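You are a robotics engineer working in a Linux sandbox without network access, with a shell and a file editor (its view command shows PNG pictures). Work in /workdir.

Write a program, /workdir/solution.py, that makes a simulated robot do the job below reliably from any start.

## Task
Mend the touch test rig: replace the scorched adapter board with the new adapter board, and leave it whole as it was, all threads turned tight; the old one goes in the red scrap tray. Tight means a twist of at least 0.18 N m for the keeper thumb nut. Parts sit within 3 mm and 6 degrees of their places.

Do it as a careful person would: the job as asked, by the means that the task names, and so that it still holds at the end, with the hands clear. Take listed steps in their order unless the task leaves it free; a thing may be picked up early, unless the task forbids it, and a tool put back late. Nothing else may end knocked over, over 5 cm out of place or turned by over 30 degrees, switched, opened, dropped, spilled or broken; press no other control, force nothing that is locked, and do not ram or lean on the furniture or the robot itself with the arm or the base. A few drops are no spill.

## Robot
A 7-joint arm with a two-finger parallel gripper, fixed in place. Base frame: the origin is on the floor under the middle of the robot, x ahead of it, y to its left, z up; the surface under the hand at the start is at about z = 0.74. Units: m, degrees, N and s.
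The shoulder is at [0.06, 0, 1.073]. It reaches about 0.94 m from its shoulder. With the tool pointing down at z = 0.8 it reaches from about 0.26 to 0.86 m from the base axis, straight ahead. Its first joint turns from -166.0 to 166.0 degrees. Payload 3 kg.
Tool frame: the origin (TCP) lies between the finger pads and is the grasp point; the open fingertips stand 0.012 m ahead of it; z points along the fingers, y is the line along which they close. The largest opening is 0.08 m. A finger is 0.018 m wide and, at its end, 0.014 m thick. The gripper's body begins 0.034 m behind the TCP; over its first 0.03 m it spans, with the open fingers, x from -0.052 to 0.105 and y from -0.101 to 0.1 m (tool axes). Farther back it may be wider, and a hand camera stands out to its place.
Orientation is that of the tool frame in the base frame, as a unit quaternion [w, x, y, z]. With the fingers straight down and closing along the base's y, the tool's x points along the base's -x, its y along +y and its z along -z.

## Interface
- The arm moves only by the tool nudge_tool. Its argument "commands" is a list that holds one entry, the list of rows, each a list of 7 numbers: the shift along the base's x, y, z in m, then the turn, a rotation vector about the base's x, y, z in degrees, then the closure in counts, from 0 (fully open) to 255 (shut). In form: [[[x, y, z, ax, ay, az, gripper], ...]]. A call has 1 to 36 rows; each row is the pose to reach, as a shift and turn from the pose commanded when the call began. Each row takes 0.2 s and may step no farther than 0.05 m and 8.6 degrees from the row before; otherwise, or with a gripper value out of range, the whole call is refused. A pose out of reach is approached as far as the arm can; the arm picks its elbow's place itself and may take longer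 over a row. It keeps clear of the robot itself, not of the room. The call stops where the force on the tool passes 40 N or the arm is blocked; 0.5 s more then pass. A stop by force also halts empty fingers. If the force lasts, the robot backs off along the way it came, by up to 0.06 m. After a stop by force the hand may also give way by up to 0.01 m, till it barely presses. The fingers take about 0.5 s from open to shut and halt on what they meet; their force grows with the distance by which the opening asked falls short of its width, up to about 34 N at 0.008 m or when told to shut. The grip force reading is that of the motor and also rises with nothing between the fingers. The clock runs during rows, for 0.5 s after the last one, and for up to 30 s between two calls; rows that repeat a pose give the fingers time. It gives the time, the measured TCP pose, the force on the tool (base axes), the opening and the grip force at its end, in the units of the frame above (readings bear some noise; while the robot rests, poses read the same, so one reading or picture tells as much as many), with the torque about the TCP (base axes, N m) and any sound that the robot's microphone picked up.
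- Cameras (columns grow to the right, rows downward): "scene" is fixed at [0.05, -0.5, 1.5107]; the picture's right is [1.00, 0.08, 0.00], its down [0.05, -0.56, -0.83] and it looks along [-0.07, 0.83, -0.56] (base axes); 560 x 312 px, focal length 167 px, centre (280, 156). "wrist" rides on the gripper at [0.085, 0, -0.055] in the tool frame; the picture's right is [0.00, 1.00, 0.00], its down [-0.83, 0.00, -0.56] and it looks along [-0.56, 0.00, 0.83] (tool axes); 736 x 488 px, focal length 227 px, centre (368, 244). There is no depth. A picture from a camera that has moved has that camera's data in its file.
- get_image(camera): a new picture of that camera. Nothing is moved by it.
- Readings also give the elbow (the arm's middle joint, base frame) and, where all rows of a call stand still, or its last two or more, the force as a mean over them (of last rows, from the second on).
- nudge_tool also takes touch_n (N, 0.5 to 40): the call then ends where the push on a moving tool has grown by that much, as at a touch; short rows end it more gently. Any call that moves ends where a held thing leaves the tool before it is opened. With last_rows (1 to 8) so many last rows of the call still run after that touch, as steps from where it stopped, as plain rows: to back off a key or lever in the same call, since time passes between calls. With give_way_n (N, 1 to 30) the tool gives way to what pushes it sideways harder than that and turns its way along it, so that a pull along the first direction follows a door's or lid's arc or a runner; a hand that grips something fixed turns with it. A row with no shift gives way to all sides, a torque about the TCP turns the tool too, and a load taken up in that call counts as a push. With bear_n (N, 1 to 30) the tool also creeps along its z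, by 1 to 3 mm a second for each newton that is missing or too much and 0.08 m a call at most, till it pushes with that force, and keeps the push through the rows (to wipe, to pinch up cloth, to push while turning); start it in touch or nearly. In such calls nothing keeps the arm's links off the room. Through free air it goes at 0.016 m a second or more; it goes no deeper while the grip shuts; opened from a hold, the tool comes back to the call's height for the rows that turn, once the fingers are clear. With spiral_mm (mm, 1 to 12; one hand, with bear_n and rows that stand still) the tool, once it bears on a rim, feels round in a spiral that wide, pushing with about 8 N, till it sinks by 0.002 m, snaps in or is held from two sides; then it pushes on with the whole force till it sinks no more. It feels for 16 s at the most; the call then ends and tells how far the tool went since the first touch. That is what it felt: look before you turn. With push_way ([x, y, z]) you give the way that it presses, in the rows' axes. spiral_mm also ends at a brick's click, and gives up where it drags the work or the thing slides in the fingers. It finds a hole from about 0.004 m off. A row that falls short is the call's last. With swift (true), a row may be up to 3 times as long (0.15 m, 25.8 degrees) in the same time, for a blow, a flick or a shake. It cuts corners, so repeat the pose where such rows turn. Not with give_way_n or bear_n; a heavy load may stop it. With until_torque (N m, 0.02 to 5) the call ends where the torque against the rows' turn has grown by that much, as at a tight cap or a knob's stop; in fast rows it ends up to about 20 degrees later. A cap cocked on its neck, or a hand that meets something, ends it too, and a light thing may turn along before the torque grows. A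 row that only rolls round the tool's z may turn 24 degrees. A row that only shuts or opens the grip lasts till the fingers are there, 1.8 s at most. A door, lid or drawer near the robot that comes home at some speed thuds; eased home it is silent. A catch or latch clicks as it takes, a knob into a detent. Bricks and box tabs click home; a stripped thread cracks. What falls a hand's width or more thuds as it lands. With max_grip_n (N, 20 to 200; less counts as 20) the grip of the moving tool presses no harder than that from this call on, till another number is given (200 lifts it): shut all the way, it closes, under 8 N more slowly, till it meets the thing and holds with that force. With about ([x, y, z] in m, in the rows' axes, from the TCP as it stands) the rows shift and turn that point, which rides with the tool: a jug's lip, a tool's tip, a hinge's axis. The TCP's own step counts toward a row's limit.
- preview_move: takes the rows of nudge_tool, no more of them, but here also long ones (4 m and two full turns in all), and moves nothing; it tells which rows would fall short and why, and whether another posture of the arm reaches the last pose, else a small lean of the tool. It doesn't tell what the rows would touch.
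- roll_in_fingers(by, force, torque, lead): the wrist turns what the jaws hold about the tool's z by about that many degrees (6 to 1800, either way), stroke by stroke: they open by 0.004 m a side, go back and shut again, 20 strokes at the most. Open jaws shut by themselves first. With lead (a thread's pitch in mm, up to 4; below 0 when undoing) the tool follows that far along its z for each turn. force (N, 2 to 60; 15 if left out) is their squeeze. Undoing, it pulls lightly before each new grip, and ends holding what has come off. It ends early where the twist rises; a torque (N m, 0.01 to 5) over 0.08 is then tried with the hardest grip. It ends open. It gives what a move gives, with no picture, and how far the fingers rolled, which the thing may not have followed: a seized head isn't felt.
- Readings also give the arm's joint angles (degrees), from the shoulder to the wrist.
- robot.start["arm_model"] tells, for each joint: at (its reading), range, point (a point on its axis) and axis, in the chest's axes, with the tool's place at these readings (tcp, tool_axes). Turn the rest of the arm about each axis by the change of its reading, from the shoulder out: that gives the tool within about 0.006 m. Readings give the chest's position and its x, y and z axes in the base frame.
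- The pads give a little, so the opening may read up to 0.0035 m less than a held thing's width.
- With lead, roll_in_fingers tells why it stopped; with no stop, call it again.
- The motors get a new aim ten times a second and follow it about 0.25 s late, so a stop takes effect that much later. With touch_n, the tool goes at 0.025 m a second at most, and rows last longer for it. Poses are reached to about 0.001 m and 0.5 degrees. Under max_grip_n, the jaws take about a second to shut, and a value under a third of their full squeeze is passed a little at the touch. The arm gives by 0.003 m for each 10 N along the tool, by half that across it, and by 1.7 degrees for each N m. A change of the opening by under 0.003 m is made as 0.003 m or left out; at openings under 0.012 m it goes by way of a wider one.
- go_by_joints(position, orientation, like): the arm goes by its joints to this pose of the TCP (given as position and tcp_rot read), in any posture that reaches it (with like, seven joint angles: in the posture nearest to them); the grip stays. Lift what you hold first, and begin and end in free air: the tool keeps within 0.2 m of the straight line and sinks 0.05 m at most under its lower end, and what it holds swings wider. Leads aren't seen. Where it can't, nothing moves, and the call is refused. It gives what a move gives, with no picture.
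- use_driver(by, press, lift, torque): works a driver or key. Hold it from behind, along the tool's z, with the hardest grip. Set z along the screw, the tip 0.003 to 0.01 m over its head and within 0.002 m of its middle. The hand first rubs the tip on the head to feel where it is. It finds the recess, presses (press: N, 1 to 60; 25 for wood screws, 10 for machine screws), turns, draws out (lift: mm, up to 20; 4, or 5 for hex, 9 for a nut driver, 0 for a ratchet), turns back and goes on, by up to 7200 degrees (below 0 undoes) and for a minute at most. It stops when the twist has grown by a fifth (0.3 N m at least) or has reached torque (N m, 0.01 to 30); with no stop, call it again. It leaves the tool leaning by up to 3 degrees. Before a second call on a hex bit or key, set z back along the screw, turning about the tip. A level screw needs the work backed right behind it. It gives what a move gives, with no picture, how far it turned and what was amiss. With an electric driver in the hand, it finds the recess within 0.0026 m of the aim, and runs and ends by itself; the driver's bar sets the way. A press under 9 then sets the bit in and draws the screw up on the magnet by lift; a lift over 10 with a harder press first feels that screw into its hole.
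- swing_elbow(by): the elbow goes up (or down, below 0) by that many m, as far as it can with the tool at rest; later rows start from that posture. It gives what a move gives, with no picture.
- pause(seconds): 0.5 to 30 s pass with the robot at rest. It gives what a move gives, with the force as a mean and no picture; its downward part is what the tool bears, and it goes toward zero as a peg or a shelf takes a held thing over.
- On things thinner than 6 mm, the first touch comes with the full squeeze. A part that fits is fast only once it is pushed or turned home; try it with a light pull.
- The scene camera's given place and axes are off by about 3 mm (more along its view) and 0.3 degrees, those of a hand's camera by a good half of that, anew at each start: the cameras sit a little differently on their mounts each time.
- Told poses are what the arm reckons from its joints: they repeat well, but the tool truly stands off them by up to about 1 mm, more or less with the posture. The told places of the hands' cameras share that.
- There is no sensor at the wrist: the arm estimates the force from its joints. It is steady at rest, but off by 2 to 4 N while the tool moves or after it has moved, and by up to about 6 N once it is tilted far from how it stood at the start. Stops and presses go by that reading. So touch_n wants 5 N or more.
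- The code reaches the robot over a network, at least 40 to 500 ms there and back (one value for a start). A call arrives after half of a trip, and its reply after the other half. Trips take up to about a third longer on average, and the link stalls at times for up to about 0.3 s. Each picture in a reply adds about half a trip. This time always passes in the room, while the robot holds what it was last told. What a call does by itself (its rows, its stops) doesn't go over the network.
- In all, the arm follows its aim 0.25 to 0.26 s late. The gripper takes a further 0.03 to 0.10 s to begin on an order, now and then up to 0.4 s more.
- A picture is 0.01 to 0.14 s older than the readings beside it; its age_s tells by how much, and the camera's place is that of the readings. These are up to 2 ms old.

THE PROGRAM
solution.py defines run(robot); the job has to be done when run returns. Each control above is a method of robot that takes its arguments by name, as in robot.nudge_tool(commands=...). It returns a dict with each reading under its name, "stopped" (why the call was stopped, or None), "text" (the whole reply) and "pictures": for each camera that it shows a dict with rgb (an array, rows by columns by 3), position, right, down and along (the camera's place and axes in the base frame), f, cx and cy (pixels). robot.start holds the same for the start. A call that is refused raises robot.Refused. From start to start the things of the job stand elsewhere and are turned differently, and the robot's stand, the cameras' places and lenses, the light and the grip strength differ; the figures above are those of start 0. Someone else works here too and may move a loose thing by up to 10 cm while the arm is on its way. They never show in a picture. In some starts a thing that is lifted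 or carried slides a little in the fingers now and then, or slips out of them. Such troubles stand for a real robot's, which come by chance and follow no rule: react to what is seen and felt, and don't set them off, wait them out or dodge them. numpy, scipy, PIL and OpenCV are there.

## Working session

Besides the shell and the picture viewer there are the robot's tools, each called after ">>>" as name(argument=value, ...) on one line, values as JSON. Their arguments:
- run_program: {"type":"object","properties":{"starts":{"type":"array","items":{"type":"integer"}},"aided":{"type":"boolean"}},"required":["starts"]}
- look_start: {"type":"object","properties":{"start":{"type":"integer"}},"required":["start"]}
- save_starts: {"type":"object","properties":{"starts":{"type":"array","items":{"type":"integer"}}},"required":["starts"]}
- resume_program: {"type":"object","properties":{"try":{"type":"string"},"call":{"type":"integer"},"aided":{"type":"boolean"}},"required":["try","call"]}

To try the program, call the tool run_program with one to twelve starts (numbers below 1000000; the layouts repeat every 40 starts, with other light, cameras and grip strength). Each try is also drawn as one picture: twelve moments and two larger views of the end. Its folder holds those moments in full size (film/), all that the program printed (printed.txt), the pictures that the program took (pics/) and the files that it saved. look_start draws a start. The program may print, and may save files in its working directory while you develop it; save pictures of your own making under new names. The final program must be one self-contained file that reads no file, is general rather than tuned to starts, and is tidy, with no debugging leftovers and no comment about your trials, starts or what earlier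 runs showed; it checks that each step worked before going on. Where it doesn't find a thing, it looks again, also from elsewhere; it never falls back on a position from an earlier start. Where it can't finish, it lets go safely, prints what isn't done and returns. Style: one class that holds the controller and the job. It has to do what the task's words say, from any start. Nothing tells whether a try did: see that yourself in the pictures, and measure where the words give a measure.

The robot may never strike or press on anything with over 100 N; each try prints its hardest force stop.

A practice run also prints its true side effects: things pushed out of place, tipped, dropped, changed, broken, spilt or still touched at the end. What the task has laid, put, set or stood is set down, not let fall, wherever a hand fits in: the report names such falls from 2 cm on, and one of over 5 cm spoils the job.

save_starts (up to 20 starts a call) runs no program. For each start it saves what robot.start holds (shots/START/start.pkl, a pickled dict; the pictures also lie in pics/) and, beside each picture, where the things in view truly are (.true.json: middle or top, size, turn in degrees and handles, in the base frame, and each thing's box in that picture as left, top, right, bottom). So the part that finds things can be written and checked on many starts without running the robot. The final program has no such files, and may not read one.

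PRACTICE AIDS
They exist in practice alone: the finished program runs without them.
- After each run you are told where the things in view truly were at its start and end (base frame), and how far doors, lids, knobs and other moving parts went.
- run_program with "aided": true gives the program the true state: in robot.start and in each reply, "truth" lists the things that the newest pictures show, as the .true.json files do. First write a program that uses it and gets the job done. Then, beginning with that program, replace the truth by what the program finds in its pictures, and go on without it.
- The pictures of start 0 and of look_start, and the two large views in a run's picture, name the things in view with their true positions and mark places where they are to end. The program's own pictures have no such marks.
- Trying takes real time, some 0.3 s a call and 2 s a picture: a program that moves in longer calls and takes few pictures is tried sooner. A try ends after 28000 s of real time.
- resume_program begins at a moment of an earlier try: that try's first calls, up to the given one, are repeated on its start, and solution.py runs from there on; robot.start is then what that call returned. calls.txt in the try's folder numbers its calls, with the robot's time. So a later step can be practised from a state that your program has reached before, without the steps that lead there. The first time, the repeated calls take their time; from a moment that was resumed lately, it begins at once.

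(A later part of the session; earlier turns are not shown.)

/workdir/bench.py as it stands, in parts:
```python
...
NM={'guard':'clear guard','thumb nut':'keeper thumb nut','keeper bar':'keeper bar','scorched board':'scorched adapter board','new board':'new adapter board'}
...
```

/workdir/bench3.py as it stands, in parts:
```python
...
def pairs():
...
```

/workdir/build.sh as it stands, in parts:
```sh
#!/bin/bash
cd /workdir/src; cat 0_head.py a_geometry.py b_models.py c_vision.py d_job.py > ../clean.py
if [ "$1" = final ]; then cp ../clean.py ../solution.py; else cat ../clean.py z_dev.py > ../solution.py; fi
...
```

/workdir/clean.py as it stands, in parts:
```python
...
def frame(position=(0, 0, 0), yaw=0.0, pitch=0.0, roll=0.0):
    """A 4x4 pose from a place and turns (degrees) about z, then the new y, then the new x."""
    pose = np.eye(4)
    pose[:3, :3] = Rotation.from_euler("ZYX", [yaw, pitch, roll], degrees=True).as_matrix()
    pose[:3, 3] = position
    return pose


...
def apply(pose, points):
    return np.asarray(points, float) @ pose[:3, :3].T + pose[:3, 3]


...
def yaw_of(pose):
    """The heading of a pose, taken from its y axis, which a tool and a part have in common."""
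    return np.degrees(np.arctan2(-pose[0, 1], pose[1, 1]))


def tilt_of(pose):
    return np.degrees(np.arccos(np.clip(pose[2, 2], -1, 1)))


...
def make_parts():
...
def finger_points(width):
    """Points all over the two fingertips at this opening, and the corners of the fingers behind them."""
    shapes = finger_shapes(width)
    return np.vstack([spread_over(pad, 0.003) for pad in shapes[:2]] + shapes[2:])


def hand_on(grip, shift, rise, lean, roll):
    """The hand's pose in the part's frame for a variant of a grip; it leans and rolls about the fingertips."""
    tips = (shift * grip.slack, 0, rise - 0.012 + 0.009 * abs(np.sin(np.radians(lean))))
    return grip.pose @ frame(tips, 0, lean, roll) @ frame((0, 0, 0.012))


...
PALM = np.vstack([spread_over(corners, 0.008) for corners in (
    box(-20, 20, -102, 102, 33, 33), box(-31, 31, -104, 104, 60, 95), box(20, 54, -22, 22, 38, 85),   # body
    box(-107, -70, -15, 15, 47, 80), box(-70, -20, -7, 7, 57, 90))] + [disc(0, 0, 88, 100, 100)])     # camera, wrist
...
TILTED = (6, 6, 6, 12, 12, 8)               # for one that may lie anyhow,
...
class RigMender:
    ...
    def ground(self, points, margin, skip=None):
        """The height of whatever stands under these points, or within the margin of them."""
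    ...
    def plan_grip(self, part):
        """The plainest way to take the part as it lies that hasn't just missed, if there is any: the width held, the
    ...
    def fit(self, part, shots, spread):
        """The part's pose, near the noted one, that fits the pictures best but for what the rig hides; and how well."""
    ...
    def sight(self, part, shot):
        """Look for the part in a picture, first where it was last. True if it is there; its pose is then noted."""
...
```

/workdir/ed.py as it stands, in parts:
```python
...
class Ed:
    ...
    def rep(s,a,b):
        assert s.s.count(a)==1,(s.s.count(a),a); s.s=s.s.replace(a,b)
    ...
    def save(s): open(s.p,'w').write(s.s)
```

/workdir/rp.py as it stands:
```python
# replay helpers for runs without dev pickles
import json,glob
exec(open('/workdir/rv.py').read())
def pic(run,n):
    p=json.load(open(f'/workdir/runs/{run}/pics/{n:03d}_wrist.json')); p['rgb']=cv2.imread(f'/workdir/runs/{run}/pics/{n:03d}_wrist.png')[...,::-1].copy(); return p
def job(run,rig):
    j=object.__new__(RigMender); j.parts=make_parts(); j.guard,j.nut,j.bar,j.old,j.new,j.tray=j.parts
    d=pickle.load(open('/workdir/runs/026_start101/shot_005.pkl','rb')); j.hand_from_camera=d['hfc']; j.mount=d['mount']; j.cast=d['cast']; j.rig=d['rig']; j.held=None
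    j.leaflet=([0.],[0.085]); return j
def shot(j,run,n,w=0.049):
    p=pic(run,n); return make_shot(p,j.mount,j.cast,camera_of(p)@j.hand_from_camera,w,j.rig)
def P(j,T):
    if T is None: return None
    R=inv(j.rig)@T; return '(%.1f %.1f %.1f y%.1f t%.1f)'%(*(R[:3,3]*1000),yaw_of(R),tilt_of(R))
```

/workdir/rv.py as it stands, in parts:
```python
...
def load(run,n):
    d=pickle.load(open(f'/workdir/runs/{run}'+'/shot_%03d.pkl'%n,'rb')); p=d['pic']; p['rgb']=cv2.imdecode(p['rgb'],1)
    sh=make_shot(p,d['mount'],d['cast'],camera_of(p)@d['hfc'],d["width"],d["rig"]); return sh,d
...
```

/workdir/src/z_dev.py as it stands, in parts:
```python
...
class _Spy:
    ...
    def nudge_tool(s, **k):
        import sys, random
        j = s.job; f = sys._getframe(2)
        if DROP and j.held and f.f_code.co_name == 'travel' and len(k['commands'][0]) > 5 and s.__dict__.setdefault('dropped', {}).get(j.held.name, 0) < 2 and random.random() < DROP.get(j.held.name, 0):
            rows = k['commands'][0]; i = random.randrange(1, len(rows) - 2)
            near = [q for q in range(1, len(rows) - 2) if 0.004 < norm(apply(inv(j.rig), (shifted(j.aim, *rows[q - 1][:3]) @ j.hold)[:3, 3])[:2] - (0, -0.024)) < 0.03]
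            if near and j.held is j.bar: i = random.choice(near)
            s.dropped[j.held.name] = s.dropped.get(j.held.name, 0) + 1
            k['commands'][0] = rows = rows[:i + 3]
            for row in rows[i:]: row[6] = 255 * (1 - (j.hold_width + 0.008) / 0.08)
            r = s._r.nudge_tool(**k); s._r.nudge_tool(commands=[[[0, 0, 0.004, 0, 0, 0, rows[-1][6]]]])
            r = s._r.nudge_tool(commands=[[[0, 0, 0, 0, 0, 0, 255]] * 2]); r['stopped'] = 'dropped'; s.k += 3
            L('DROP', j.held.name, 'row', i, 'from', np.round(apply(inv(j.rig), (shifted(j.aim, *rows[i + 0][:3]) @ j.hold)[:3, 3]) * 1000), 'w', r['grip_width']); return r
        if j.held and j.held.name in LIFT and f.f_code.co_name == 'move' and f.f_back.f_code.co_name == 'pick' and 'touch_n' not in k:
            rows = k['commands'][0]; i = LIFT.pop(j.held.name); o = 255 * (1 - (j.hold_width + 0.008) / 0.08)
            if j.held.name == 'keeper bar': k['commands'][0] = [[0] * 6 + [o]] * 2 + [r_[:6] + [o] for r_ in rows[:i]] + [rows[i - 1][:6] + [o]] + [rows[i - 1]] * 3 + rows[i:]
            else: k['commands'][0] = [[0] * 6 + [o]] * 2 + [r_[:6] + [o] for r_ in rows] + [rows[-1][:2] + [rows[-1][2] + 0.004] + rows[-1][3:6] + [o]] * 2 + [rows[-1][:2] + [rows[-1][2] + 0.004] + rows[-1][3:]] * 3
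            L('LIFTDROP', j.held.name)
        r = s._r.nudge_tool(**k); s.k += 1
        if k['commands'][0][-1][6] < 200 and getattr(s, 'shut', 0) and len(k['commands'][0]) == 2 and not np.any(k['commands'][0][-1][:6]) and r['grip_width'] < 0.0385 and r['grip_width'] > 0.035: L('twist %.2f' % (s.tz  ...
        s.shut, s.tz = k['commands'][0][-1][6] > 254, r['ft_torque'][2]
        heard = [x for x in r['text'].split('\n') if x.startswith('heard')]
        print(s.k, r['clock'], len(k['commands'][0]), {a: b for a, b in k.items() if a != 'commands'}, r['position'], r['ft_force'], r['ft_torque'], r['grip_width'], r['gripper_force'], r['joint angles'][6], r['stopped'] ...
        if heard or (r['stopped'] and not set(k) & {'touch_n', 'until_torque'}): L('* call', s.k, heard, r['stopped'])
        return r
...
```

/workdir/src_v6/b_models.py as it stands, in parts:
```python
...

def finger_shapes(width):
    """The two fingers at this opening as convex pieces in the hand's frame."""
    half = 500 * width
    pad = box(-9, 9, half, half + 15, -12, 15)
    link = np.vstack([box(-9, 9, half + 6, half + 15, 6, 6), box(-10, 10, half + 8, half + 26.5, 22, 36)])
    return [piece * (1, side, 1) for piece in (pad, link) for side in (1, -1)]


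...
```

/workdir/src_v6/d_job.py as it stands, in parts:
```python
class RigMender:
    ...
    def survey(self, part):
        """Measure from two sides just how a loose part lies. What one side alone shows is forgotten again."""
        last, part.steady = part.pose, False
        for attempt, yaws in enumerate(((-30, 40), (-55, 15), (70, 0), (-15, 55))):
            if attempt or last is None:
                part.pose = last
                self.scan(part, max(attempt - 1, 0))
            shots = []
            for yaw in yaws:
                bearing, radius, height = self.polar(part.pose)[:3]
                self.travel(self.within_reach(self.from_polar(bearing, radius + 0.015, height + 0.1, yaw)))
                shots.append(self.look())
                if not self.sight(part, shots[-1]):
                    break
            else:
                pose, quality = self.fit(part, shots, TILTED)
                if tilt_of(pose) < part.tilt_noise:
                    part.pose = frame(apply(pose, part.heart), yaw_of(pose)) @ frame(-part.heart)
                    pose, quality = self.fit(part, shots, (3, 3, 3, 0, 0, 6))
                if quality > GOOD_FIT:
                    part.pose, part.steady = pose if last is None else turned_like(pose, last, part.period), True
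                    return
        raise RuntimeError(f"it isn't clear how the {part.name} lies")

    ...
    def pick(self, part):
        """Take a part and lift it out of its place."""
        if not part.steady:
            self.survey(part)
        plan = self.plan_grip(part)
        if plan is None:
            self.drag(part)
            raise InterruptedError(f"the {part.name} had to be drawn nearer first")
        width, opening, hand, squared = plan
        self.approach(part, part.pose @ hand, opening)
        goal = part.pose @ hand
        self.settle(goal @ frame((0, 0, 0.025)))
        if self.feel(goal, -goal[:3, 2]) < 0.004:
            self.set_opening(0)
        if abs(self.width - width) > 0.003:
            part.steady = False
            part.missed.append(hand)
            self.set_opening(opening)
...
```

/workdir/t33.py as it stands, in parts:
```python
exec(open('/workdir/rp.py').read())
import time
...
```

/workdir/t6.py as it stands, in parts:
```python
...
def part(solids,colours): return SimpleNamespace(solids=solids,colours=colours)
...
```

>>> run_program(starts=[47,50,42,45,48,49,51,54,57,59,60,63], aided=true)

```text
start 47: the program ran to its end; ended at 556 s after 331 calls; force stops 0; side effects: none; picture: runs/030_start47/film.png
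truly, at the start (base frame, m): new adapter board middle [0.211, 0.699, 0.749], turned 23.0 degrees; keeper bar middle [0.461, 0.619, 0.786], turned -45.0 degrees; keeper thumb nut middle [0.462, 0.619, 0.798], turned -45.0 degrees; clear guard middle [0.445, 0.636, 0.802], turned -45.0 degrees; scorched adapter board middle [0.431, 0.65, 0.785], turned -45.0 degrees; red scrap tray top [0.639, 0.427, 0.744], turned -45.0 degrees; red scrap tray middle [0.639, 0.427, 0.752], turned -45.0 degrees
truly, at the end (base frame, m): new adapter board middle [0.431, 0.65, 0.785], turned -45.0 degrees; keeper bar middle [0.461, 0.618, 0.786], turned -45.0 degrees; keeper thumb nut middle [0.462, 0.619, 0.798], turned 65.0 degrees; clear guard middle [0.445, 0.636, 0.802], turned -45.0 degrees; scorched adapter board middle [0.641, 0.423, 0.753], turned -47.0 degrees; red scrap tray top [0.639, 0.427, 0.744], turned -45.0 degrees; red scrap tray middle [0.639, 0.427, 0.752], turned -45.0 degrees
Trying again: the guard slipped out of the fingers.
Trying again: the keeper bar slipped out of the fingers.
Trying again: the keeper bar slipped out of the fingers.
Trying again: the keeper bar isn't where it was.
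Trying again: the guard slipped out of the fingers.
The rig is mended.

start 50: the program ran to its end; ended at 633 s after 379 calls; force stops 0; side effects: none; picture: runs/030_start50/film.png
truly, at the start (base frame, m): new adapter board middle [0.705, 0.331, 0.749], turned 30.0 degrees; keeper bar middle [0.664, 0.062, 0.786], turned -90.0 degrees; keeper thumb nut middle [0.664, 0.061, 0.798], turned -90.0 degrees; clear guard middle [0.664, 0.085, 0.802], turned -90.0 degrees; scorched adapter board middle [0.664, 0.105, 0.785], turned -90.0 degrees; red scrap tray top [0.654, -0.2, 0.744], turned -90.0 degrees
truly, at the end (base frame, m): new adapter board middle [0.664, 0.105, 0.785], turned -89.0 degrees; keeper bar middle [0.663, 0.061, 0.786], turned -90.0 degrees; keeper thumb nut middle [0.664, 0.061, 0.798], turned 21.0 degrees; clear guard middle [0.664, 0.085, 0.802], turned -90.0 degrees; scorched adapter board middle [0.654, -0.207, 0.753], turned -91.0 degrees; red scrap tray top [0.654, -0.2, 0.744], turned -90.0 degrees; test rig leaflet middle [0.92, 0.053, 0.873], turned -91.0 degrees; red scrap tray middle [0.654, -0.2, 0.752], turned -90.0 degrees
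Trying again: the guard slipped out of the fingers.
Trying again: the guard slipped out of the fingers.
Trying again: the new board isn't where it was.
Trying again: the new board slipped out of the fingers.
Trying again: the keeper bar slipped out of the fingers.
Trying again: the keeper bar slipped out of the fingers.
Trying again: the keeper bar has to be taken anew.
Trying again: the guard slipped out of the fingers.
The rig is mended.

start 42: the program ran to its end; ended at 397 s after 210 calls; force stops 0; side effects: none; picture: runs/030_start42/film.png
truly, at the start (base frame, m): new adapter board middle [0.549, 0.245, 0.749], turned -44.0 degrees; keeper bar middle [0.664, -0.038, 0.786], turned -90.0 degrees; keeper thumb nut middle [0.664, -0.039, 0.798], turned -90.0 degrees; clear guard middle [0.664, -0.015, 0.802], turned -90.0 degrees; scorched adapter board middle [0.664, 0.005, 0.785], turned -90.0 degrees; red scrap tray top [0.654, -0.3, 0.744], turned -90.0 degrees; red scrap tray middle [0.654, -0.3, 0.752], turned -90.0 degrees
truly, at the end (base frame, m): new adapter board middle [0.664, 0.005, 0.785], turned -90.0 degrees; keeper bar middle [0.651, -0.024, 0.786], turned -96.0 degrees; keeper thumb nut middle [0.595, -0.051, 0.783], turned 3.0 degrees; clear guard middle [0.555, -0.175, 0.765], turned -91.0 degrees; scorched adapter board middle [0.654, -0.308, 0.753], turned -91.0 degrees; red scrap tray top [0.654, -0.3, 0.744], turned -90.0 degrees; test rig leaflet middle [0.913, 0.055, 0.873], turned -99.0 degrees; red scrap tray middle [0.654, -0.3, 0.752], turned -90.0 degrees
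Trying again: the guard slipped out of the fingers.
Trying again: the guard slipped out of the fingers.
Trying again: the keeper bar slipped out of the fingers.
Giving up: there is no way to take the keeper bar as it lies. Not done: put the keeper bar back; turn the thumb nut on tight; snap the guard back on.

start 45: the program ran to its end; ended at 295 s after 148 calls; force stops 0; side effects: none; picture: runs/030_start45/film.png
truly, at the start (base frame, m): new adapter board middle [0.264, 0.727, 0.751], turned -134.0 degrees; keeper bar middle [0.497, 0.513, 0.786], turned -45.0 degrees; keeper thumb nut middle [0.497, 0.513, 0.798], turned -45.0 degrees; clear guard middle [0.48, 0.53, 0.802], turned -45.0 degrees; scorched adapter board middle [0.466, 0.544, 0.785], turned -45.0 degrees; red scrap tray top [0.675, 0.321, 0.744], turned -45.0 degrees
truly, at the end (base frame, m): new adapter board middle [0.264, 0.727, 0.751], turned -134.0 degrees; keeper bar middle [0.474, 0.513, 0.786], turned -44.0 degrees; keeper thumb nut middle [0.455, 0.455, 0.783], turned 138.0 degrees; clear guard middle [0.515, 0.339, 0.765], turned -71.0 degrees; scorched adapter board middle [0.466, 0.544, 0.785], turned -45.0 degrees; red scrap tray top [0.675, 0.321, 0.744], turned -45.0 degrees; red scrap tray middle [0.675, 0.321, 0.752], turned -45.0 degrees; test rig leaflet middle [0.64, 0.695, 0.873], turned -39.0 degrees
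Trying again: the guard slipped out of the fingers.
Trying again: the keeper bar slipped out of the fingers.
Trying again: the keeper bar slipped out of the fingers.
Giving up: there is no way to take the keeper bar as it lies. Not done: take the keeper bar off; lay the scorched board in the tray; put the new board in; put the keeper bar back; turn the thumb nut on tight; snap the guard back on.

start 48: the program ran to its end; ended at 787 s after 368 calls; force stops 0; side effects: none; picture: runs/030_start48/film.png
truly, at the start (base frame, m): new adapter board middle [0.188, 0.8, 0.749], turned -80.0 degrees; keeper bar middle [0.532, 0.548, 0.786], turned -45.0 degrees; keeper thumb nut middle [0.533, 0.548, 0.798], turned -45.0 degrees; clear guard middle [0.516, 0.565, 0.802], turned -45.0 degrees; scorched adapter board middle [0.501, 0.579, 0.785], turned -45.0 degrees; red scrap tray top [0.71, 0.356, 0.744], turned -45.0 degrees
truly, at the end (base frame, m): new adapter board middle [0.502, 0.579, 0.785], turned -45.0 degrees; keeper bar middle [0.533, 0.548, 0.786], turned -45.0 degrees; keeper thumb nut middle [0.533, 0.548, 0.798], turned 63.0 degrees; clear guard middle [0.516, 0.565, 0.802], turned -45.0 degrees; scorched adapter board middle [0.714, 0.353, 0.753], turned -46.0 degrees; red scrap tray top [0.71, 0.356, 0.744], turned -45.0 degrees; red scrap tray middle [0.71, 0.356, 0.752], turned -45.0 degrees; test rig leaflet middle [0.603, 0.81, 0.873], turned -40.0 degrees
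Trying again: the keeper bar slipped out of the fingers.
Trying again: the keeper bar slipped out of the fingers.
Trying again: the scorched board slipped out of the fingers.
Trying again: the scorched board slipped out of the fingers.
Trying again: the new board has to be taken anew.
Trying again: the guard slipped out of the fingers.
Trying again: the guard slipped out of the fingers.
The rig is mended.

start 49: the program ran to its end; ended at 631 s after 342 calls; force stops 0; side effects: none; picture: runs/030_start49/film.png
truly, at the start (base frame, m): new adapter board middle [0.342, 0.696, 0.749], turned 63.0 degrees; keeper bar middle [0.603, 0.407, 0.786], turned -45.0 degrees; keeper thumb nut middle [0.603, 0.406, 0.798], turned -45.0 degrees; clear guard middle [0.586, 0.423, 0.802], turned -45.0 degrees; scorched adapter board middle [0.572, 0.438, 0.785], turned -45.0 degrees; red scrap tray top [0.781, 0.215, 0.744], turned -45.0 degrees
truly, at the end (base frame, m): new adapter board middle [0.572, 0.438, 0.785], turned -45.0 degrees; keeper bar middle [0.602, 0.407, 0.786], turned -45.0 degrees; keeper thumb nut middle [0.603, 0.406, 0.798], turned 51.0 degrees; clear guard middle [0.586, 0.423, 0.802], turned -45.0 degrees; scorched adapter board middle [0.786, 0.208, 0.753], turned -47.0 degrees; red scrap tray top [0.781, 0.215, 0.744], turned -45.0 degrees; red scrap tray middle [0.781, 0.215, 0.752], turned -45.0 degrees; test rig leaflet middle [0.738, 0.673, 0.873], turned -49.0 degrees
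Trying again: the guard slipped out of the fingers.
Trying again: the keeper bar slipped out of the fingers.
Trying again: the keeper bar slipped out of the fingers.
Trying again: the scorched board slipped out of the fingers.
Trying again: the new board isn't where it was.
Trying again: the guard slipped out of the fingers.
The rig is mended.

start 51: the program ran to its end; ended at 674 s after 346 calls; force stops 0; side effects: none; picture: runs/030_start51/film.png
truly, at the start (base frame, m): new adapter board middle [0.56, 0.523, 0.749], turned -46.0 degrees; keeper bar middle [0.664, 0.112, 0.786], turned -90.0 degrees; keeper thumb nut middle [0.664, 0.111, 0.798], turned -90.0 degrees; clear guard middle [0.664, 0.135, 0.802], turned -90.0 degrees; scorched adapter board middle [0.664, 0.155, 0.785], turned -90.0 degrees; red scrap tray top [0.654, -0.15, 0.744], turned -90.0 degrees; red scrap tray middle [0.654, -0.15, 0.752], turned -90.0 degrees
truly, at the end (base frame, m): new adapter board middle [0.664, 0.155, 0.785], turned -90.0 degrees; keeper bar middle [0.665, 0.111, 0.786], turned -91.0 degrees; keeper thumb nut middle [0.664, 0.111, 0.798], turned 24.0 degrees; clear guard middle [0.664, 0.135, 0.802], turned -90.0 degrees; scorched adapter board middle [0.656, -0.157, 0.753], turned -91.0 degrees; red scrap tray top [0.654, -0.15, 0.744], turned -90.0 degrees; test rig leaflet middle [0.915, 0.132, 0.873], turned -76.0 degrees; red scrap tray middle [0.654, -0.15, 0.752], turned -90.0 degrees
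Trying again: the guard slipped out of the fingers.
Trying again: the guard slipped out of the fingers.
Trying again: the keeper bar slipped out of the fingers.
Trying again: the keeper bar slipped out of the fingers.
Trying again: the keeper bar slipped out of the fingers.
The rig is mended.

start 54: the program ran to its end; ended at 677 s after 379 calls; force stops 0; side effects: none; picture: runs/030_start54/film.png
truly, at the start (base frame, m): new adapter board middle [0.144, 0.665, 0.749], turned 138.0 degrees; keeper bar middle [0.497, 0.513, 0.786], turned -45.0 degrees; keeper thumb nut middle [0.497, 0.513, 0.798], turned -45.0 degrees; clear guard middle [0.48, 0.53, 0.802], turned -45.0 degrees; scorched adapter board middle [0.466, 0.544, 0.785], turned -45.0 degrees; red scrap tray top [0.675, 0.321, 0.744], turned -45.0 degrees
truly, at the end (base frame, m): new adapter board middle [0.466, 0.544, 0.785], turned -45.0 degrees; keeper bar middle [0.497, 0.512, 0.786], turned -45.0 degrees; keeper thumb nut middle [0.497, 0.513, 0.798], turned 42.0 degrees; clear guard middle [0.48, 0.53, 0.802], turned -45.0 degrees; scorched adapter board middle [0.679, 0.313, 0.753], turned -46.0 degrees; red scrap tray top [0.675, 0.321, 0.744], turned -45.0 degrees; test rig leaflet middle [0.628, 0.662, 0.873], turned -47.0 degrees; red scrap tray middle [0.675, 0.321, 0.752], turned -45.0 degrees
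Trying again: the guard slipped out of the fingers.
Trying again: the guard slipped out of the fingers.
Trying again: the keeper bar slipped out of the fingers.
Trying again: the scorched board slipped out of the fingers.
Trying again: the scorched board slipped out of the fingers.
Trying again: the new board slipped out of the fingers.
Trying again: the guard slipped out of the fingers.
The rig is mended.

start 57: the program ran to its end; ended at 604 s after 357 calls; force stops 0; side effects: none; picture: runs/030_start57/film.png
truly, at the start (base frame, m): new adapter board middle [0.687, -0.253, 0.749], turned 85.0 degrees; keeper bar middle [0.549, -0.461, 0.786], turned -135.0 degrees; keeper thumb nut middle [0.548, -0.462, 0.798], turned -135.0 degrees; clear guard middle [0.565, -0.445, 0.802], turned -135.0 degrees; scorched adapter board middle [0.579, -0.43, 0.785], turned -135.0 degrees; red scrap tray top [0.357, -0.639, 0.744], turned -135.0 degrees
truly, at the end (base frame, m): new adapter board middle [0.579, -0.431, 0.785], turned -135.0 degrees; keeper bar middle [0.548, -0.461, 0.786], turned -135.0 degrees; keeper thumb nut middle [0.548, -0.462, 0.798], turned -28.0 degrees; clear guard middle [0.565, -0.445, 0.802], turned -135.0 degrees; scorched adapter board middle [0.35, -0.646, 0.753], turned -136.0 degrees; red scrap tray top [0.357, -0.639, 0.744], turned -135.0 degrees; red scrap tray middle [0.357, -0.639, 0.752], turned -135.0 degrees; test rig leaflet middle [0.813, -0.527, 0.873], turned -137.0 degrees
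Trying again: the keeper bar slipped out of the fingers.
Trying again: the keeper bar slipped out of the fingers.
Trying again: the scorched board slipped out of the fingers.
Trying again: the scorched board isn't where it was.
Trying again: the scorched board slipped out of the fingers.
Trying again: the new board has to be taken anew.
Trying again: the guard slipped out of the fingers.
The rig is mended.

start 59: the program ran to its end; ended at 619 s after 379 calls; force stops 0; side effects: none; picture: runs/030_start59/film.png
truly, at the start (base frame, m): new adapter board middle [0.254, 0.612, 0.749], turned 25.0 degrees; keeper bar middle [0.497, 0.513, 0.786], turned -45.0 degrees; keeper thumb nut middle [0.497, 0.513, 0.798], turned -45.0 degrees; clear guard middle [0.48, 0.53, 0.802], turned -45.0 degrees; scorched adapter board middle [0.466, 0.544, 0.785], turned -45.0 degrees; red scrap tray top [0.675, 0.321, 0.744], turned -45.0 degrees
truly, at the end (base frame, m): new adapter board middle [0.467, 0.544, 0.785], turned -45.0 degrees; keeper bar middle [0.497, 0.512, 0.786], turned -45.0 degrees; keeper thumb nut middle [0.497, 0.513, 0.798], turned 56.0 degrees; clear guard middle [0.48, 0.53, 0.802], turned -45.0 degrees; scorched adapter board middle [0.681, 0.316, 0.753], turned -46.0 degrees; red scrap tray top [0.675, 0.321, 0.744], turned -45.0 degrees; red scrap tray middle [0.675, 0.321, 0.752], turned -45.0 degrees; test rig leaflet middle [0.652, 0.696, 0.873], turned -60.0 degrees
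Trying again: the keeper bar slipped out of the fingers.
Trying again: the keeper bar had to be drawn nearer first.
Trying again: the keeper bar slipped out of the fingers.
Trying again: the scorched board slipped out of the fingers.
Trying again: the scorched board slipped out of the fingers.
Trying again: the new board slipped out of the fingers.
Trying again: the new board slipped out of the fingers.
Trying again: the keeper bar slipped out of the fingers.
The rig is mended.

start 60: the program ran to its end; ended at 429 s after 197 calls; force stops 0; side effects: none; picture: runs/030_start60/film.png
truly, at the start (base frame, m): new adapter board middle [0.296, 0.689, 0.751], turned -176.0 degrees; keeper bar middle [0.532, 0.548, 0.786], turned -45.0 degrees; keeper thumb nut middle [0.533, 0.548, 0.798], turned -45.0 degrees; clear guard middle [0.516, 0.565, 0.802], turned -45.0 degrees; scorched adapter board middle [0.501, 0.579, 0.785], turned -45.0 degrees; red scrap tray top [0.71, 0.356, 0.744], turned -45.0 degrees; red scrap tray middle [0.71, 0.356, 0.752], turned -45.0 degrees
truly, at the end (base frame, m): new adapter board middle [0.501, 0.579, 0.785], turned -45.0 degrees; keeper bar middle [0.514, 0.546, 0.786], turned -56.0 degrees; keeper thumb nut middle [0.491, 0.489, 0.783], turned 143.0 degrees; clear guard middle [0.551, 0.373, 0.765], turned -45.0 degrees; scorched adapter board middle [0.715, 0.35, 0.753], turned -46.0 degrees; red scrap tray top [0.71, 0.356, 0.744], turned -45.0 degrees; red scrap tray middle [0.71, 0.356, 0.752], turned -45.0 degrees; test rig leaflet middle [0.603, 0.815, 0.873], turned -28.0 degrees
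Trying again: the scorched board slipped out of the fingers.
Trying again: the new board slipped out of the fingers.
Trying again: the keeper bar slipped out of the fingers.
Giving up: there is no way to take the keeper bar as it lies. Not done: put the keeper bar back; turn the thumb nut on tight; snap the guard back on.

start 63: the program ran to its end; ended at 651 s after 343 calls; force stops 0; side effects: none; picture: runs/030_start63/film.png
truly, at the start (base frame, m): new adapter board middle [0.577, 0.473, 0.756], turned 19.0 degrees; keeper bar middle [0.664, 0.112, 0.786], turned -90.0 degrees; keeper thumb nut middle [0.664, 0.111, 0.798], turned -90.0 degrees; clear guard middle [0.664, 0.135, 0.802], turned -90.0 degrees; scorched adapter board middle [0.664, 0.155, 0.785], turned -90.0 degrees; red scrap tray top [0.654, -0.15, 0.744], turned -90.0 degrees
truly, at the end (base frame, m): new adapter board middle [0.664, 0.155, 0.785], turned -90.0 degrees; keeper bar middle [0.665, 0.111, 0.786], turned -90.0 degrees; keeper thumb nut middle [0.664, 0.111, 0.798], turned 19.0 degrees; clear guard middle [0.664, 0.135, 0.802], turned -90.0 degrees; scorched adapter board middle [0.653, -0.158, 0.753], turned -91.0 degrees; red scrap tray top [0.654, -0.15, 0.744], turned -90.0 degrees; red scrap tray middle [0.654, -0.15, 0.752], turned -90.0 degrees; test rig leaflet middle [0.893, 0.26, 0.873], turned -95.0 degrees
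Trying again: the guard slipped out of the fingers.
Trying again: the guard isn't where it was.
Trying again: the guard slipped out of the fingers.
Trying again: the keeper bar slipped out of the fingers.
Trying again: the keeper bar slipped out of the fingers.
The rig is mended.
```

```bash
cd /workdir; for s in 42 45 60; do tail -7 runs/030_start$s/log.txt | cut -c1-150 | grep -v "q="; done; grep -B6 -A1 plan_drag runs/030_start59/log.txt | grep -v "q=" | cut -c1-150; cat > t34.py <<'E'
exec(open('/workdir/rp.py').read())
import re,collections
for run in ('030_start42','030_start45','030_start60'):
    n=len(glob.glob('/workdir/runs/%s/shot_*.pkl'%run)); s,d=load(run,n); j=object.__new__(RigMender); j.parts=make_parts(); j.guard,j.nut,j.bar,j.old,j.new,j.tray=j.parts; j.rig=d['rig']; j.held=None; j.leaflet=([0.],[0.085]); j.shoulder=np.array([0.06,0,1.073])
    for p in j.parts: p.pose=d['poses'][p.name]
    l=[x for x in open('/workdir/runs/%s/log.txt'%run) if 'survey keeper' in x][-1]; v=[float(x) for x in re.findall(r'-?[\d.]+',l[l.index('('):])]
    j.bar.pose=j.rig@frame(np.array(v[:3])/1e3,v[3]); print(run,v,j.plan_grip(j.bar) is not None)
    for gi,sh,rise,play in product((0,2),(0,-1,1),(0,0.002),(0.013,0.006)):
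        g=j.bar.grips[gi]
        if sh and not g.slack: continue
        h=j.bar.pose@hand_on(g,sh,rise,0,0); pts=apply(h,np.vstack([PALM,finger_points(g.width+play)])); c=pts[:,2]-j.ground(pts,0.002,j.bar); k=c.argmin()
        print('   ',gi,sh,rise,play,'%.1f'%(c[k]*1e3),np.round(apply(inv(j.rig),pts[k])*1e3),end=';')
    print()
E
python t34.py
```

```text
  [pic 37] 
  sight keeper bar True (-9.1 -5.8 0.4 y-4.2 t13.9)
  survey keeper bar None (-10.6 -8.7 5.3 y-6.2 t16.3)
  plan_grip None
  !! plan_drag RuntimeError('there is no way to take the keeper bar as it lies')
end t=397 real=241 calls=210
  [pic 20] 
  sight keeper bar True (-12.8 -3.4 -0.6 y2.1 t10.5)
  survey keeper bar None (-14.1 -7.4 5.4 y0.3 t12.9)
  plan_grip None
  !! plan_drag RuntimeError('there is no way to take the keeper bar as it lies')
end t=294 real=174 calls=148
  [pic 31] 
  sight keeper bar True (-12.3 -12.5 4.9 y-11.3 t14.9)
  survey keeper bar None (-12.6 -12.4 5.4 y-11.0 t13.7)
  plan_grip None
  !! plan_drag RuntimeError('there is no way to take the keeper bar as it lies')
end t=428 real=237 calls=197
  [pic 14] 
  sight keeper bar True (-49.8 -5.3 -1.0 y-16.3 t3.8)
  survey keeper bar None (-50.6 -5.5 -0.1 y-16.3 t0.0)
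  plan_grip None
  plan_drag (-50.6 -5.5 21.9 y6.6 t0.0) [-14.  48.   0.]
  [pic 15] 
030_start42 [-10.6, -8.7, 5.3, -6.2, 16.3] True
    0 0 0 0.013 -20.7 [  5. -19.   7.];    0 0 0 0.006 -20.7 [  1. -19.   7.];    0 0 0.002 0.013 -18.7 [  5. -19.   9.];    0 0 0.002 0.006 -18.7 [  1. -19.   9.];    0 -1 0 0.013 -20.7 [  4. -28.   7.];    0 -1 0 0.006 -20.7 [  3. -28.   7.];    0 -1 0.002 0.013 -18.7 [  4. -28.   9.];    0 -1 0.002 0.006 -18.7 [  3. -28.   9.];    0 1 0 0.013 0.3 [-27.  -4.   7.];    0 1 0 0.006 0.3 [-23.  -4.   7.];    0 1 0.002 0.013 2.3 [-27.  -4.   9.];    0 1 0.002 0.006 2.3 [-23.  -4.   9.];    2 0 0 0.013 -10.7 [-15.  38.   7.];    2 0 0 0.006 -10.7 [-15.  35.   7.];    2 0 0.002 0.013 -8.7 [-15.  38.   9.];    2 0 0.002 0.006 -8.7 [-15.  35.   9.];
030_start45 [-14.1, -7.4, 5.4, 0.3, 12.9] True
    0 0 0 0.013 0.4 [-31. -16.   7.];    0 0 0 0.006 0.4 [-27. -16.   7.];    0 0 0.002 0.013 2.4 [-31. -16.   9.];    0 0 0.002 0.006 2.4 [-27. -16.   9.];    0 -1 0 0.013 -20.6 [  3. -28.   7.];    0 -1 0 0.006 -20.6 [ -1. -28.   7.];    0 -1 0.002 0.013 -18.6 [  3. -28.   9.];    0 -1 0.002 0.006 -18.6 [ -1. -28.   9.];    0 1 0 0.013 0.4 [-31.  -4.   7.];    0 1 0 0.006 0.4 [-27.  -4.   7.];    0 1 0.002 0.013 2.4 [-31.  -4.   9.];    0 1 0.002 0.006 2.4 [-27.  -4.   9.];    2 0 0 0.013 -10.6 [-5. 39.  7.];    2 0 0 0.006 -10.6 [-5. 35.  7.];    2 0 0.002 0.013 -8.6 [-5. 39.  9.];    2 0 0.002 0.006 -8.6 [-5. 35.  9.];
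030_start60 [-12.6, -12.4, 5.4, -11.0, 13.7] True
    0 0 0 0.013 -20.6 [  2. -24.   7.];    0 0 0 0.006 -20.6 [ -2. -24.   7.];    0 0 0.002 0.013 -18.6 [  2. -24.   9.];    0 0 0.002 0.006 -18.6 [ -2. -24.   9.];    0 -1 0 0.013 -20.6 [  4. -28.   7.];    0 -1 0 0.006 -20.6 [  3. -28.   7.];    0 -1 0.002 0.013 -18.6 [  4. -28.   9.];    0 -1 0.002 0.006 -18.6 [  3. -28.   9.];    0 1 0 0.013 0.4 [-28.  -6.   7.];    0 1 0 0.006 0.4 [-25.  -7.   7.];    0 1 0.002 0.013 2.4 [-28.  -6.   9.];    0 1 0.002 0.006 2.4 [-25.  -7.   9.];    2 0 0 0.013 -10.6 [-13.  34.   7.];    2 0 0 0.006 -10.6 [-13.  31.   7.];    2 0 0.002 0.013 -8.6 [-13.  34.   9.];    2 0 0.002 0.006 -8.6 [-13.  31.   9.];
```

```bash
cd /workdir; cat > bench4.py <<'E'
from bench3 import *
def three(a):
    run,n,name=a; (s1,_),(s2,d)=load(run,n-1),load(run,n)
    t=[x for x in d['truth'] or [] if x['name']==NM[name] and 'centre' in x]
    if not t: return
    t=t[0]; part=PARTS[name]; j=object.__new__(RigMender); j.rig=d['rig']; part.pose=d['poses'][name]
    if not j_sight(j,part,s2): return
    cz={'guard':25.5,'thumb nut':7.5,'keeper bar':4.5}.get(name,9)/1000
    A,qa=j.fit(part,[s1,s2],TILTED)
    part.pose=frame(apply(A,part.heart),yaw_of(A))@frame(-part.heart); B,qb=j.fit(part,[s1,s2],(3,3,3,0,0,6))
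    e=lambda P: round(float(norm(apply(P,(0,0,cz))-t['centre'])*1e3),1)
    L=inv(frame(yaw=yaw_of(A)))@A
    return name[:9],run[1:3]+run[9:],n,min(t['tilt'],180-t['tilt']),round(tilt_of(A),1),round(np.degrees(np.arcsin(A[2,1])),1),round(qa,2),round(qa-qb,3),e(A),e(B)
def j_sight(j,part,s):
    j.parts=list(PARTS.values()); j.tray=PARTS['scrap tray']; return j.sight(part,s)
if __name__=='__main__':
    with Pool(2) as P: R=[r for r in P.map(three,list(pairs()),4) if r]
    pickle.dump(R,open('b4.pkl','wb'))
    for r in sorted(R):
        if r[0] in ('keeper ba','guard','thumb nut') and ((1<r[3]<60) or (r[3]<=1 and r[4]>6)): print(*r)
    print(len(R))
E
python bench4.py
```

```text
guard 2321 11 6 0.3 0.3 0.89 0.001 1.8 1.9
guard 2326 55 31 31.4 31.2 0.79 0.324 2.0 10.6
guard 2326 58 29 28.4 28.3 0.9 0.27 1.4 8.7
guard 2327 8 0 6.4 -0.5 0.76 0.004 3.9 1.3
guard 2328 11 0 7.9 1.6 0.89 0.107 2.4 2.4
guard 28141 16 0 8.6 -4.7 0.84 0.074 2.6 2.2
guard 2953 40 0 6.4 0.6 0.87 0.095 2.1 1.0
guard 3042 11 28 27.2 27.1 0.88 0.44 2.4 8.9
guard 3042 17 27 26.2 26.0 0.82 0.379 1.1 7.8
guard 3047 8 6 1.5 0.9 0.82 0.003 1.3 1.6
guard 3050 55 27 26.7 26.6 0.79 0.282 4.7 5.0
guard 3063 8 26 8.3 4.7 0.79 0.113 5.0 8.0
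guard 3063 11 26 19.5 18.3 0.85 0.198 3.6 7.5
guard 3063 17 28 24.6 19.2 0.82 0.203 1.2 8.7
keeper ba 2325 26 21 19.0 -0.4 0.86 0.169 0.8 1.5
keeper ba 2327 26 0 9.7 0.1 0.82 0.037 1.3 1.1
keeper ba 2762 17 0 18.4 -1.1 0.74 0.025 1.6 0.9
keeper ba 2947 25 0 12.3 0.2 0.89 0.048 0.8 0.5
keeper ba 2950 14 5 4.8 3.5 0.87 0.02 0.8 0.7
keeper ba 2955 14 18 20.3 -0.2 0.84 0.12 0.7 0.5
keeper ba 2958 14 10 10.3 0.2 0.89 0.059 0.9 0.7
keeper ba 3042 37 0 16.3 0.5 0.87 0.077 1.4 0.8
keeper ba 3045 17 0 11.6 -0.8 0.81 -0.017 1.2 0.5
keeper ba 3045 20 0 12.9 -1.1 0.8 0.008 1.3 0.8
keeper ba 3050 40 12 14.3 9.7 0.88 0.116 0.5 1.5
keeper ba 3051 20 0 10.1 -0.8 0.82 -0.004 0.5 0.4
keeper ba 3051 23 21 12.9 5.9 0.87 0.109 1.1 1.3
keeper ba 3051 37 1 7.3 1.3 0.87 0.041 0.6 0.6
keeper ba 3054 20 11 10.4 10.4 0.87 0.14 1.9 1.8
keeper ba 3060 31 0 13.7 -0.3 0.88 0.065 0.5 0.5
keeper ba 3063 26 12 12.9 9.7 0.86 0.153 0.3 1.2
263
```

```bash
cd /workdir; python - <<'E'
from ed import Ed
e=Ed('b_models.py')
e.rep('''def finger_shapes(''','''def levelled(part, pose):
    """The part's pose with the tilt taken out."""
    return frame(apply(pose, part.heart), yaw_of(pose)) @ frame(-part.heart)


def finger_shapes(''')
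e.save()
e=Ed('d_job.py')
e.rep("part.pose = frame(apply(pose, part.heart), yaw_of(pose)) @ frame(-part.heart)","part.pose = levelled(part, pose)")
e.rep('''        plan = self.plan_grip(part)
        if plan is None:
''','''        plan = self.plan_grip(part)
        if plan is None and 1 < tilt_of(part.pose) < 2 * part.tilt_noise:
            part.pose = levelled(part, part.pose)
            plan = self.plan_grip(part)
        if plan is None:
''')
e.save()
E
sed -i "s/^DROP = .*/DROP = {'keeper bar': 0.9, 'thumb nut': 0.0}/; s/get(j.held.name, 0) < 2 and random/get(j.held.name, 0) < 3 and random/" src/z_dev.py; ./build.sh; ./drops.sh 030 | cut -c1-150 | grep -v "bar(" | awk '/==/ || !/, 0\) \(/' 
```

```text
1179 clean.py
== 030_start42: end t=397 real=241 calls=210 Giving up: there is no way to take the keeper bar as it lies. Not done
   19 guard row 5 from [-59. -96.  19.] ->  guard(-64, -95, 13, 7, 28) (-68.4 -83.5 -9.1 y5.9 t27.2)
   44 guard row 1 from [-69. -84.  13.] ->  guard(-66, -100, 11, -1, 27) (-67.9 -88.5 -11.8 y-2.2 t26.2)
== 030_start45: end t=294 real=174 calls=148 Giving up: there is no way to take the keeper bar as it lies. Not done
== 030_start47: end t=556 real=365 calls=331 The rig is mended.
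   19 guard row 1 from [-62.  -5.  20.] ->  guard(-53, -9, 29, 1, 6) (-54.9 -8.5 3.0 y0.7 t0.0)
== 030_start48: end t=787 real=452 calls=368 The rig is mended.
   111 scorched board row 5 from [  9. -50.  40.] ->  scorched(17, -13, 22, 34, 31) (13.1 -13.7 14.2 y33.8 t30.1)
   208 guard row 1 from [-110. -160.  -24.] ->  (-110.2 -159.4 -35.4 y-0.2 t0.0)
== 030_start49: end t=631 real=382 calls=342 The rig is mended.
   82 keeper bar row 3 from [-38.   1.  34.] ->  (-22.7 -14.7 5.9 y33.9 t0.0)
== 030_start50: end t=632 real=403 calls=379 The rig is mended.
   129 new board row 14 from [30. 71. 19.] ->  new(27, 65, 14, 31, 10) (26.7 63.4 5.1 y31.0 t9.4)
   245 l 346 [] stopped in row 6: the held thing left the ->  guard(-46, -107, 11, 7, 27) (-47.4 -92.3 -8.4 y6.6 t26.7)
== 030_start51: end t=674 real=431 calls=346 The rig is mended.
== 030_start54: end t=677 real=406 calls=379 The rig is mended.
   36 guard row 1 from [-1. -0. 42.] ->  (-0.1 -0.0 1.1 y0.1 t0.0)
== 030_start57: end t=604 real=372 calls=357 The rig is mended.
== 030_start59: end t=619 real=415 calls=379 The rig is mended.
   126 scorched board row 6 from [   2. -241.    1.] ->  scorched(-5, -208, -15, -3, 35) (-4.7 -213.3 -22.3 y-3.1 t34.8)
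   162 l 211 [] stopped in row 16: the held thing left th ->  new(-9, 59, 15, 13, 14) (-9.0 57.1 6.2 y12.6 t12.5)
   177 new board row 1 from [-9. 57. 25.] ->  new(-10, 64, 14, 13, 11) (-9.2 62.5 5.2 y12.9 t9.9)
== 030_start60: end t=428 real=237 calls=197 Giving up: there is no way to take the keeper bar as it lies. Not done
   61 scorched board row 13 from [   1. -238.    4.] ->  scorched(15, -211, -14, 9, 41) (15.8 -215.9 -21.1 y9.8 t39.8)
   96 new board row 13 from [-40. 165.  20.] ->  new(-13, 169, 9, 142, 2) (-14.2 169.5 0.1 y142.0 t0.0)
== 030_start63: end t=651 real=410 calls=343 The rig is mended.
   19 guard row 4 from [-58. -74.  19.] ->  guard(-80, -78, 13, -1, 26) (-86.2 -83.0 -12.9 y-5.0 t0.0) the guard isn't where it was")
   48 guard row 1 from [-80. -70.  16.] ->  guard(-82, -67, 14, -1, 28) (-75.5 -59.1 -10.3 y-1.7 t24.6)
```

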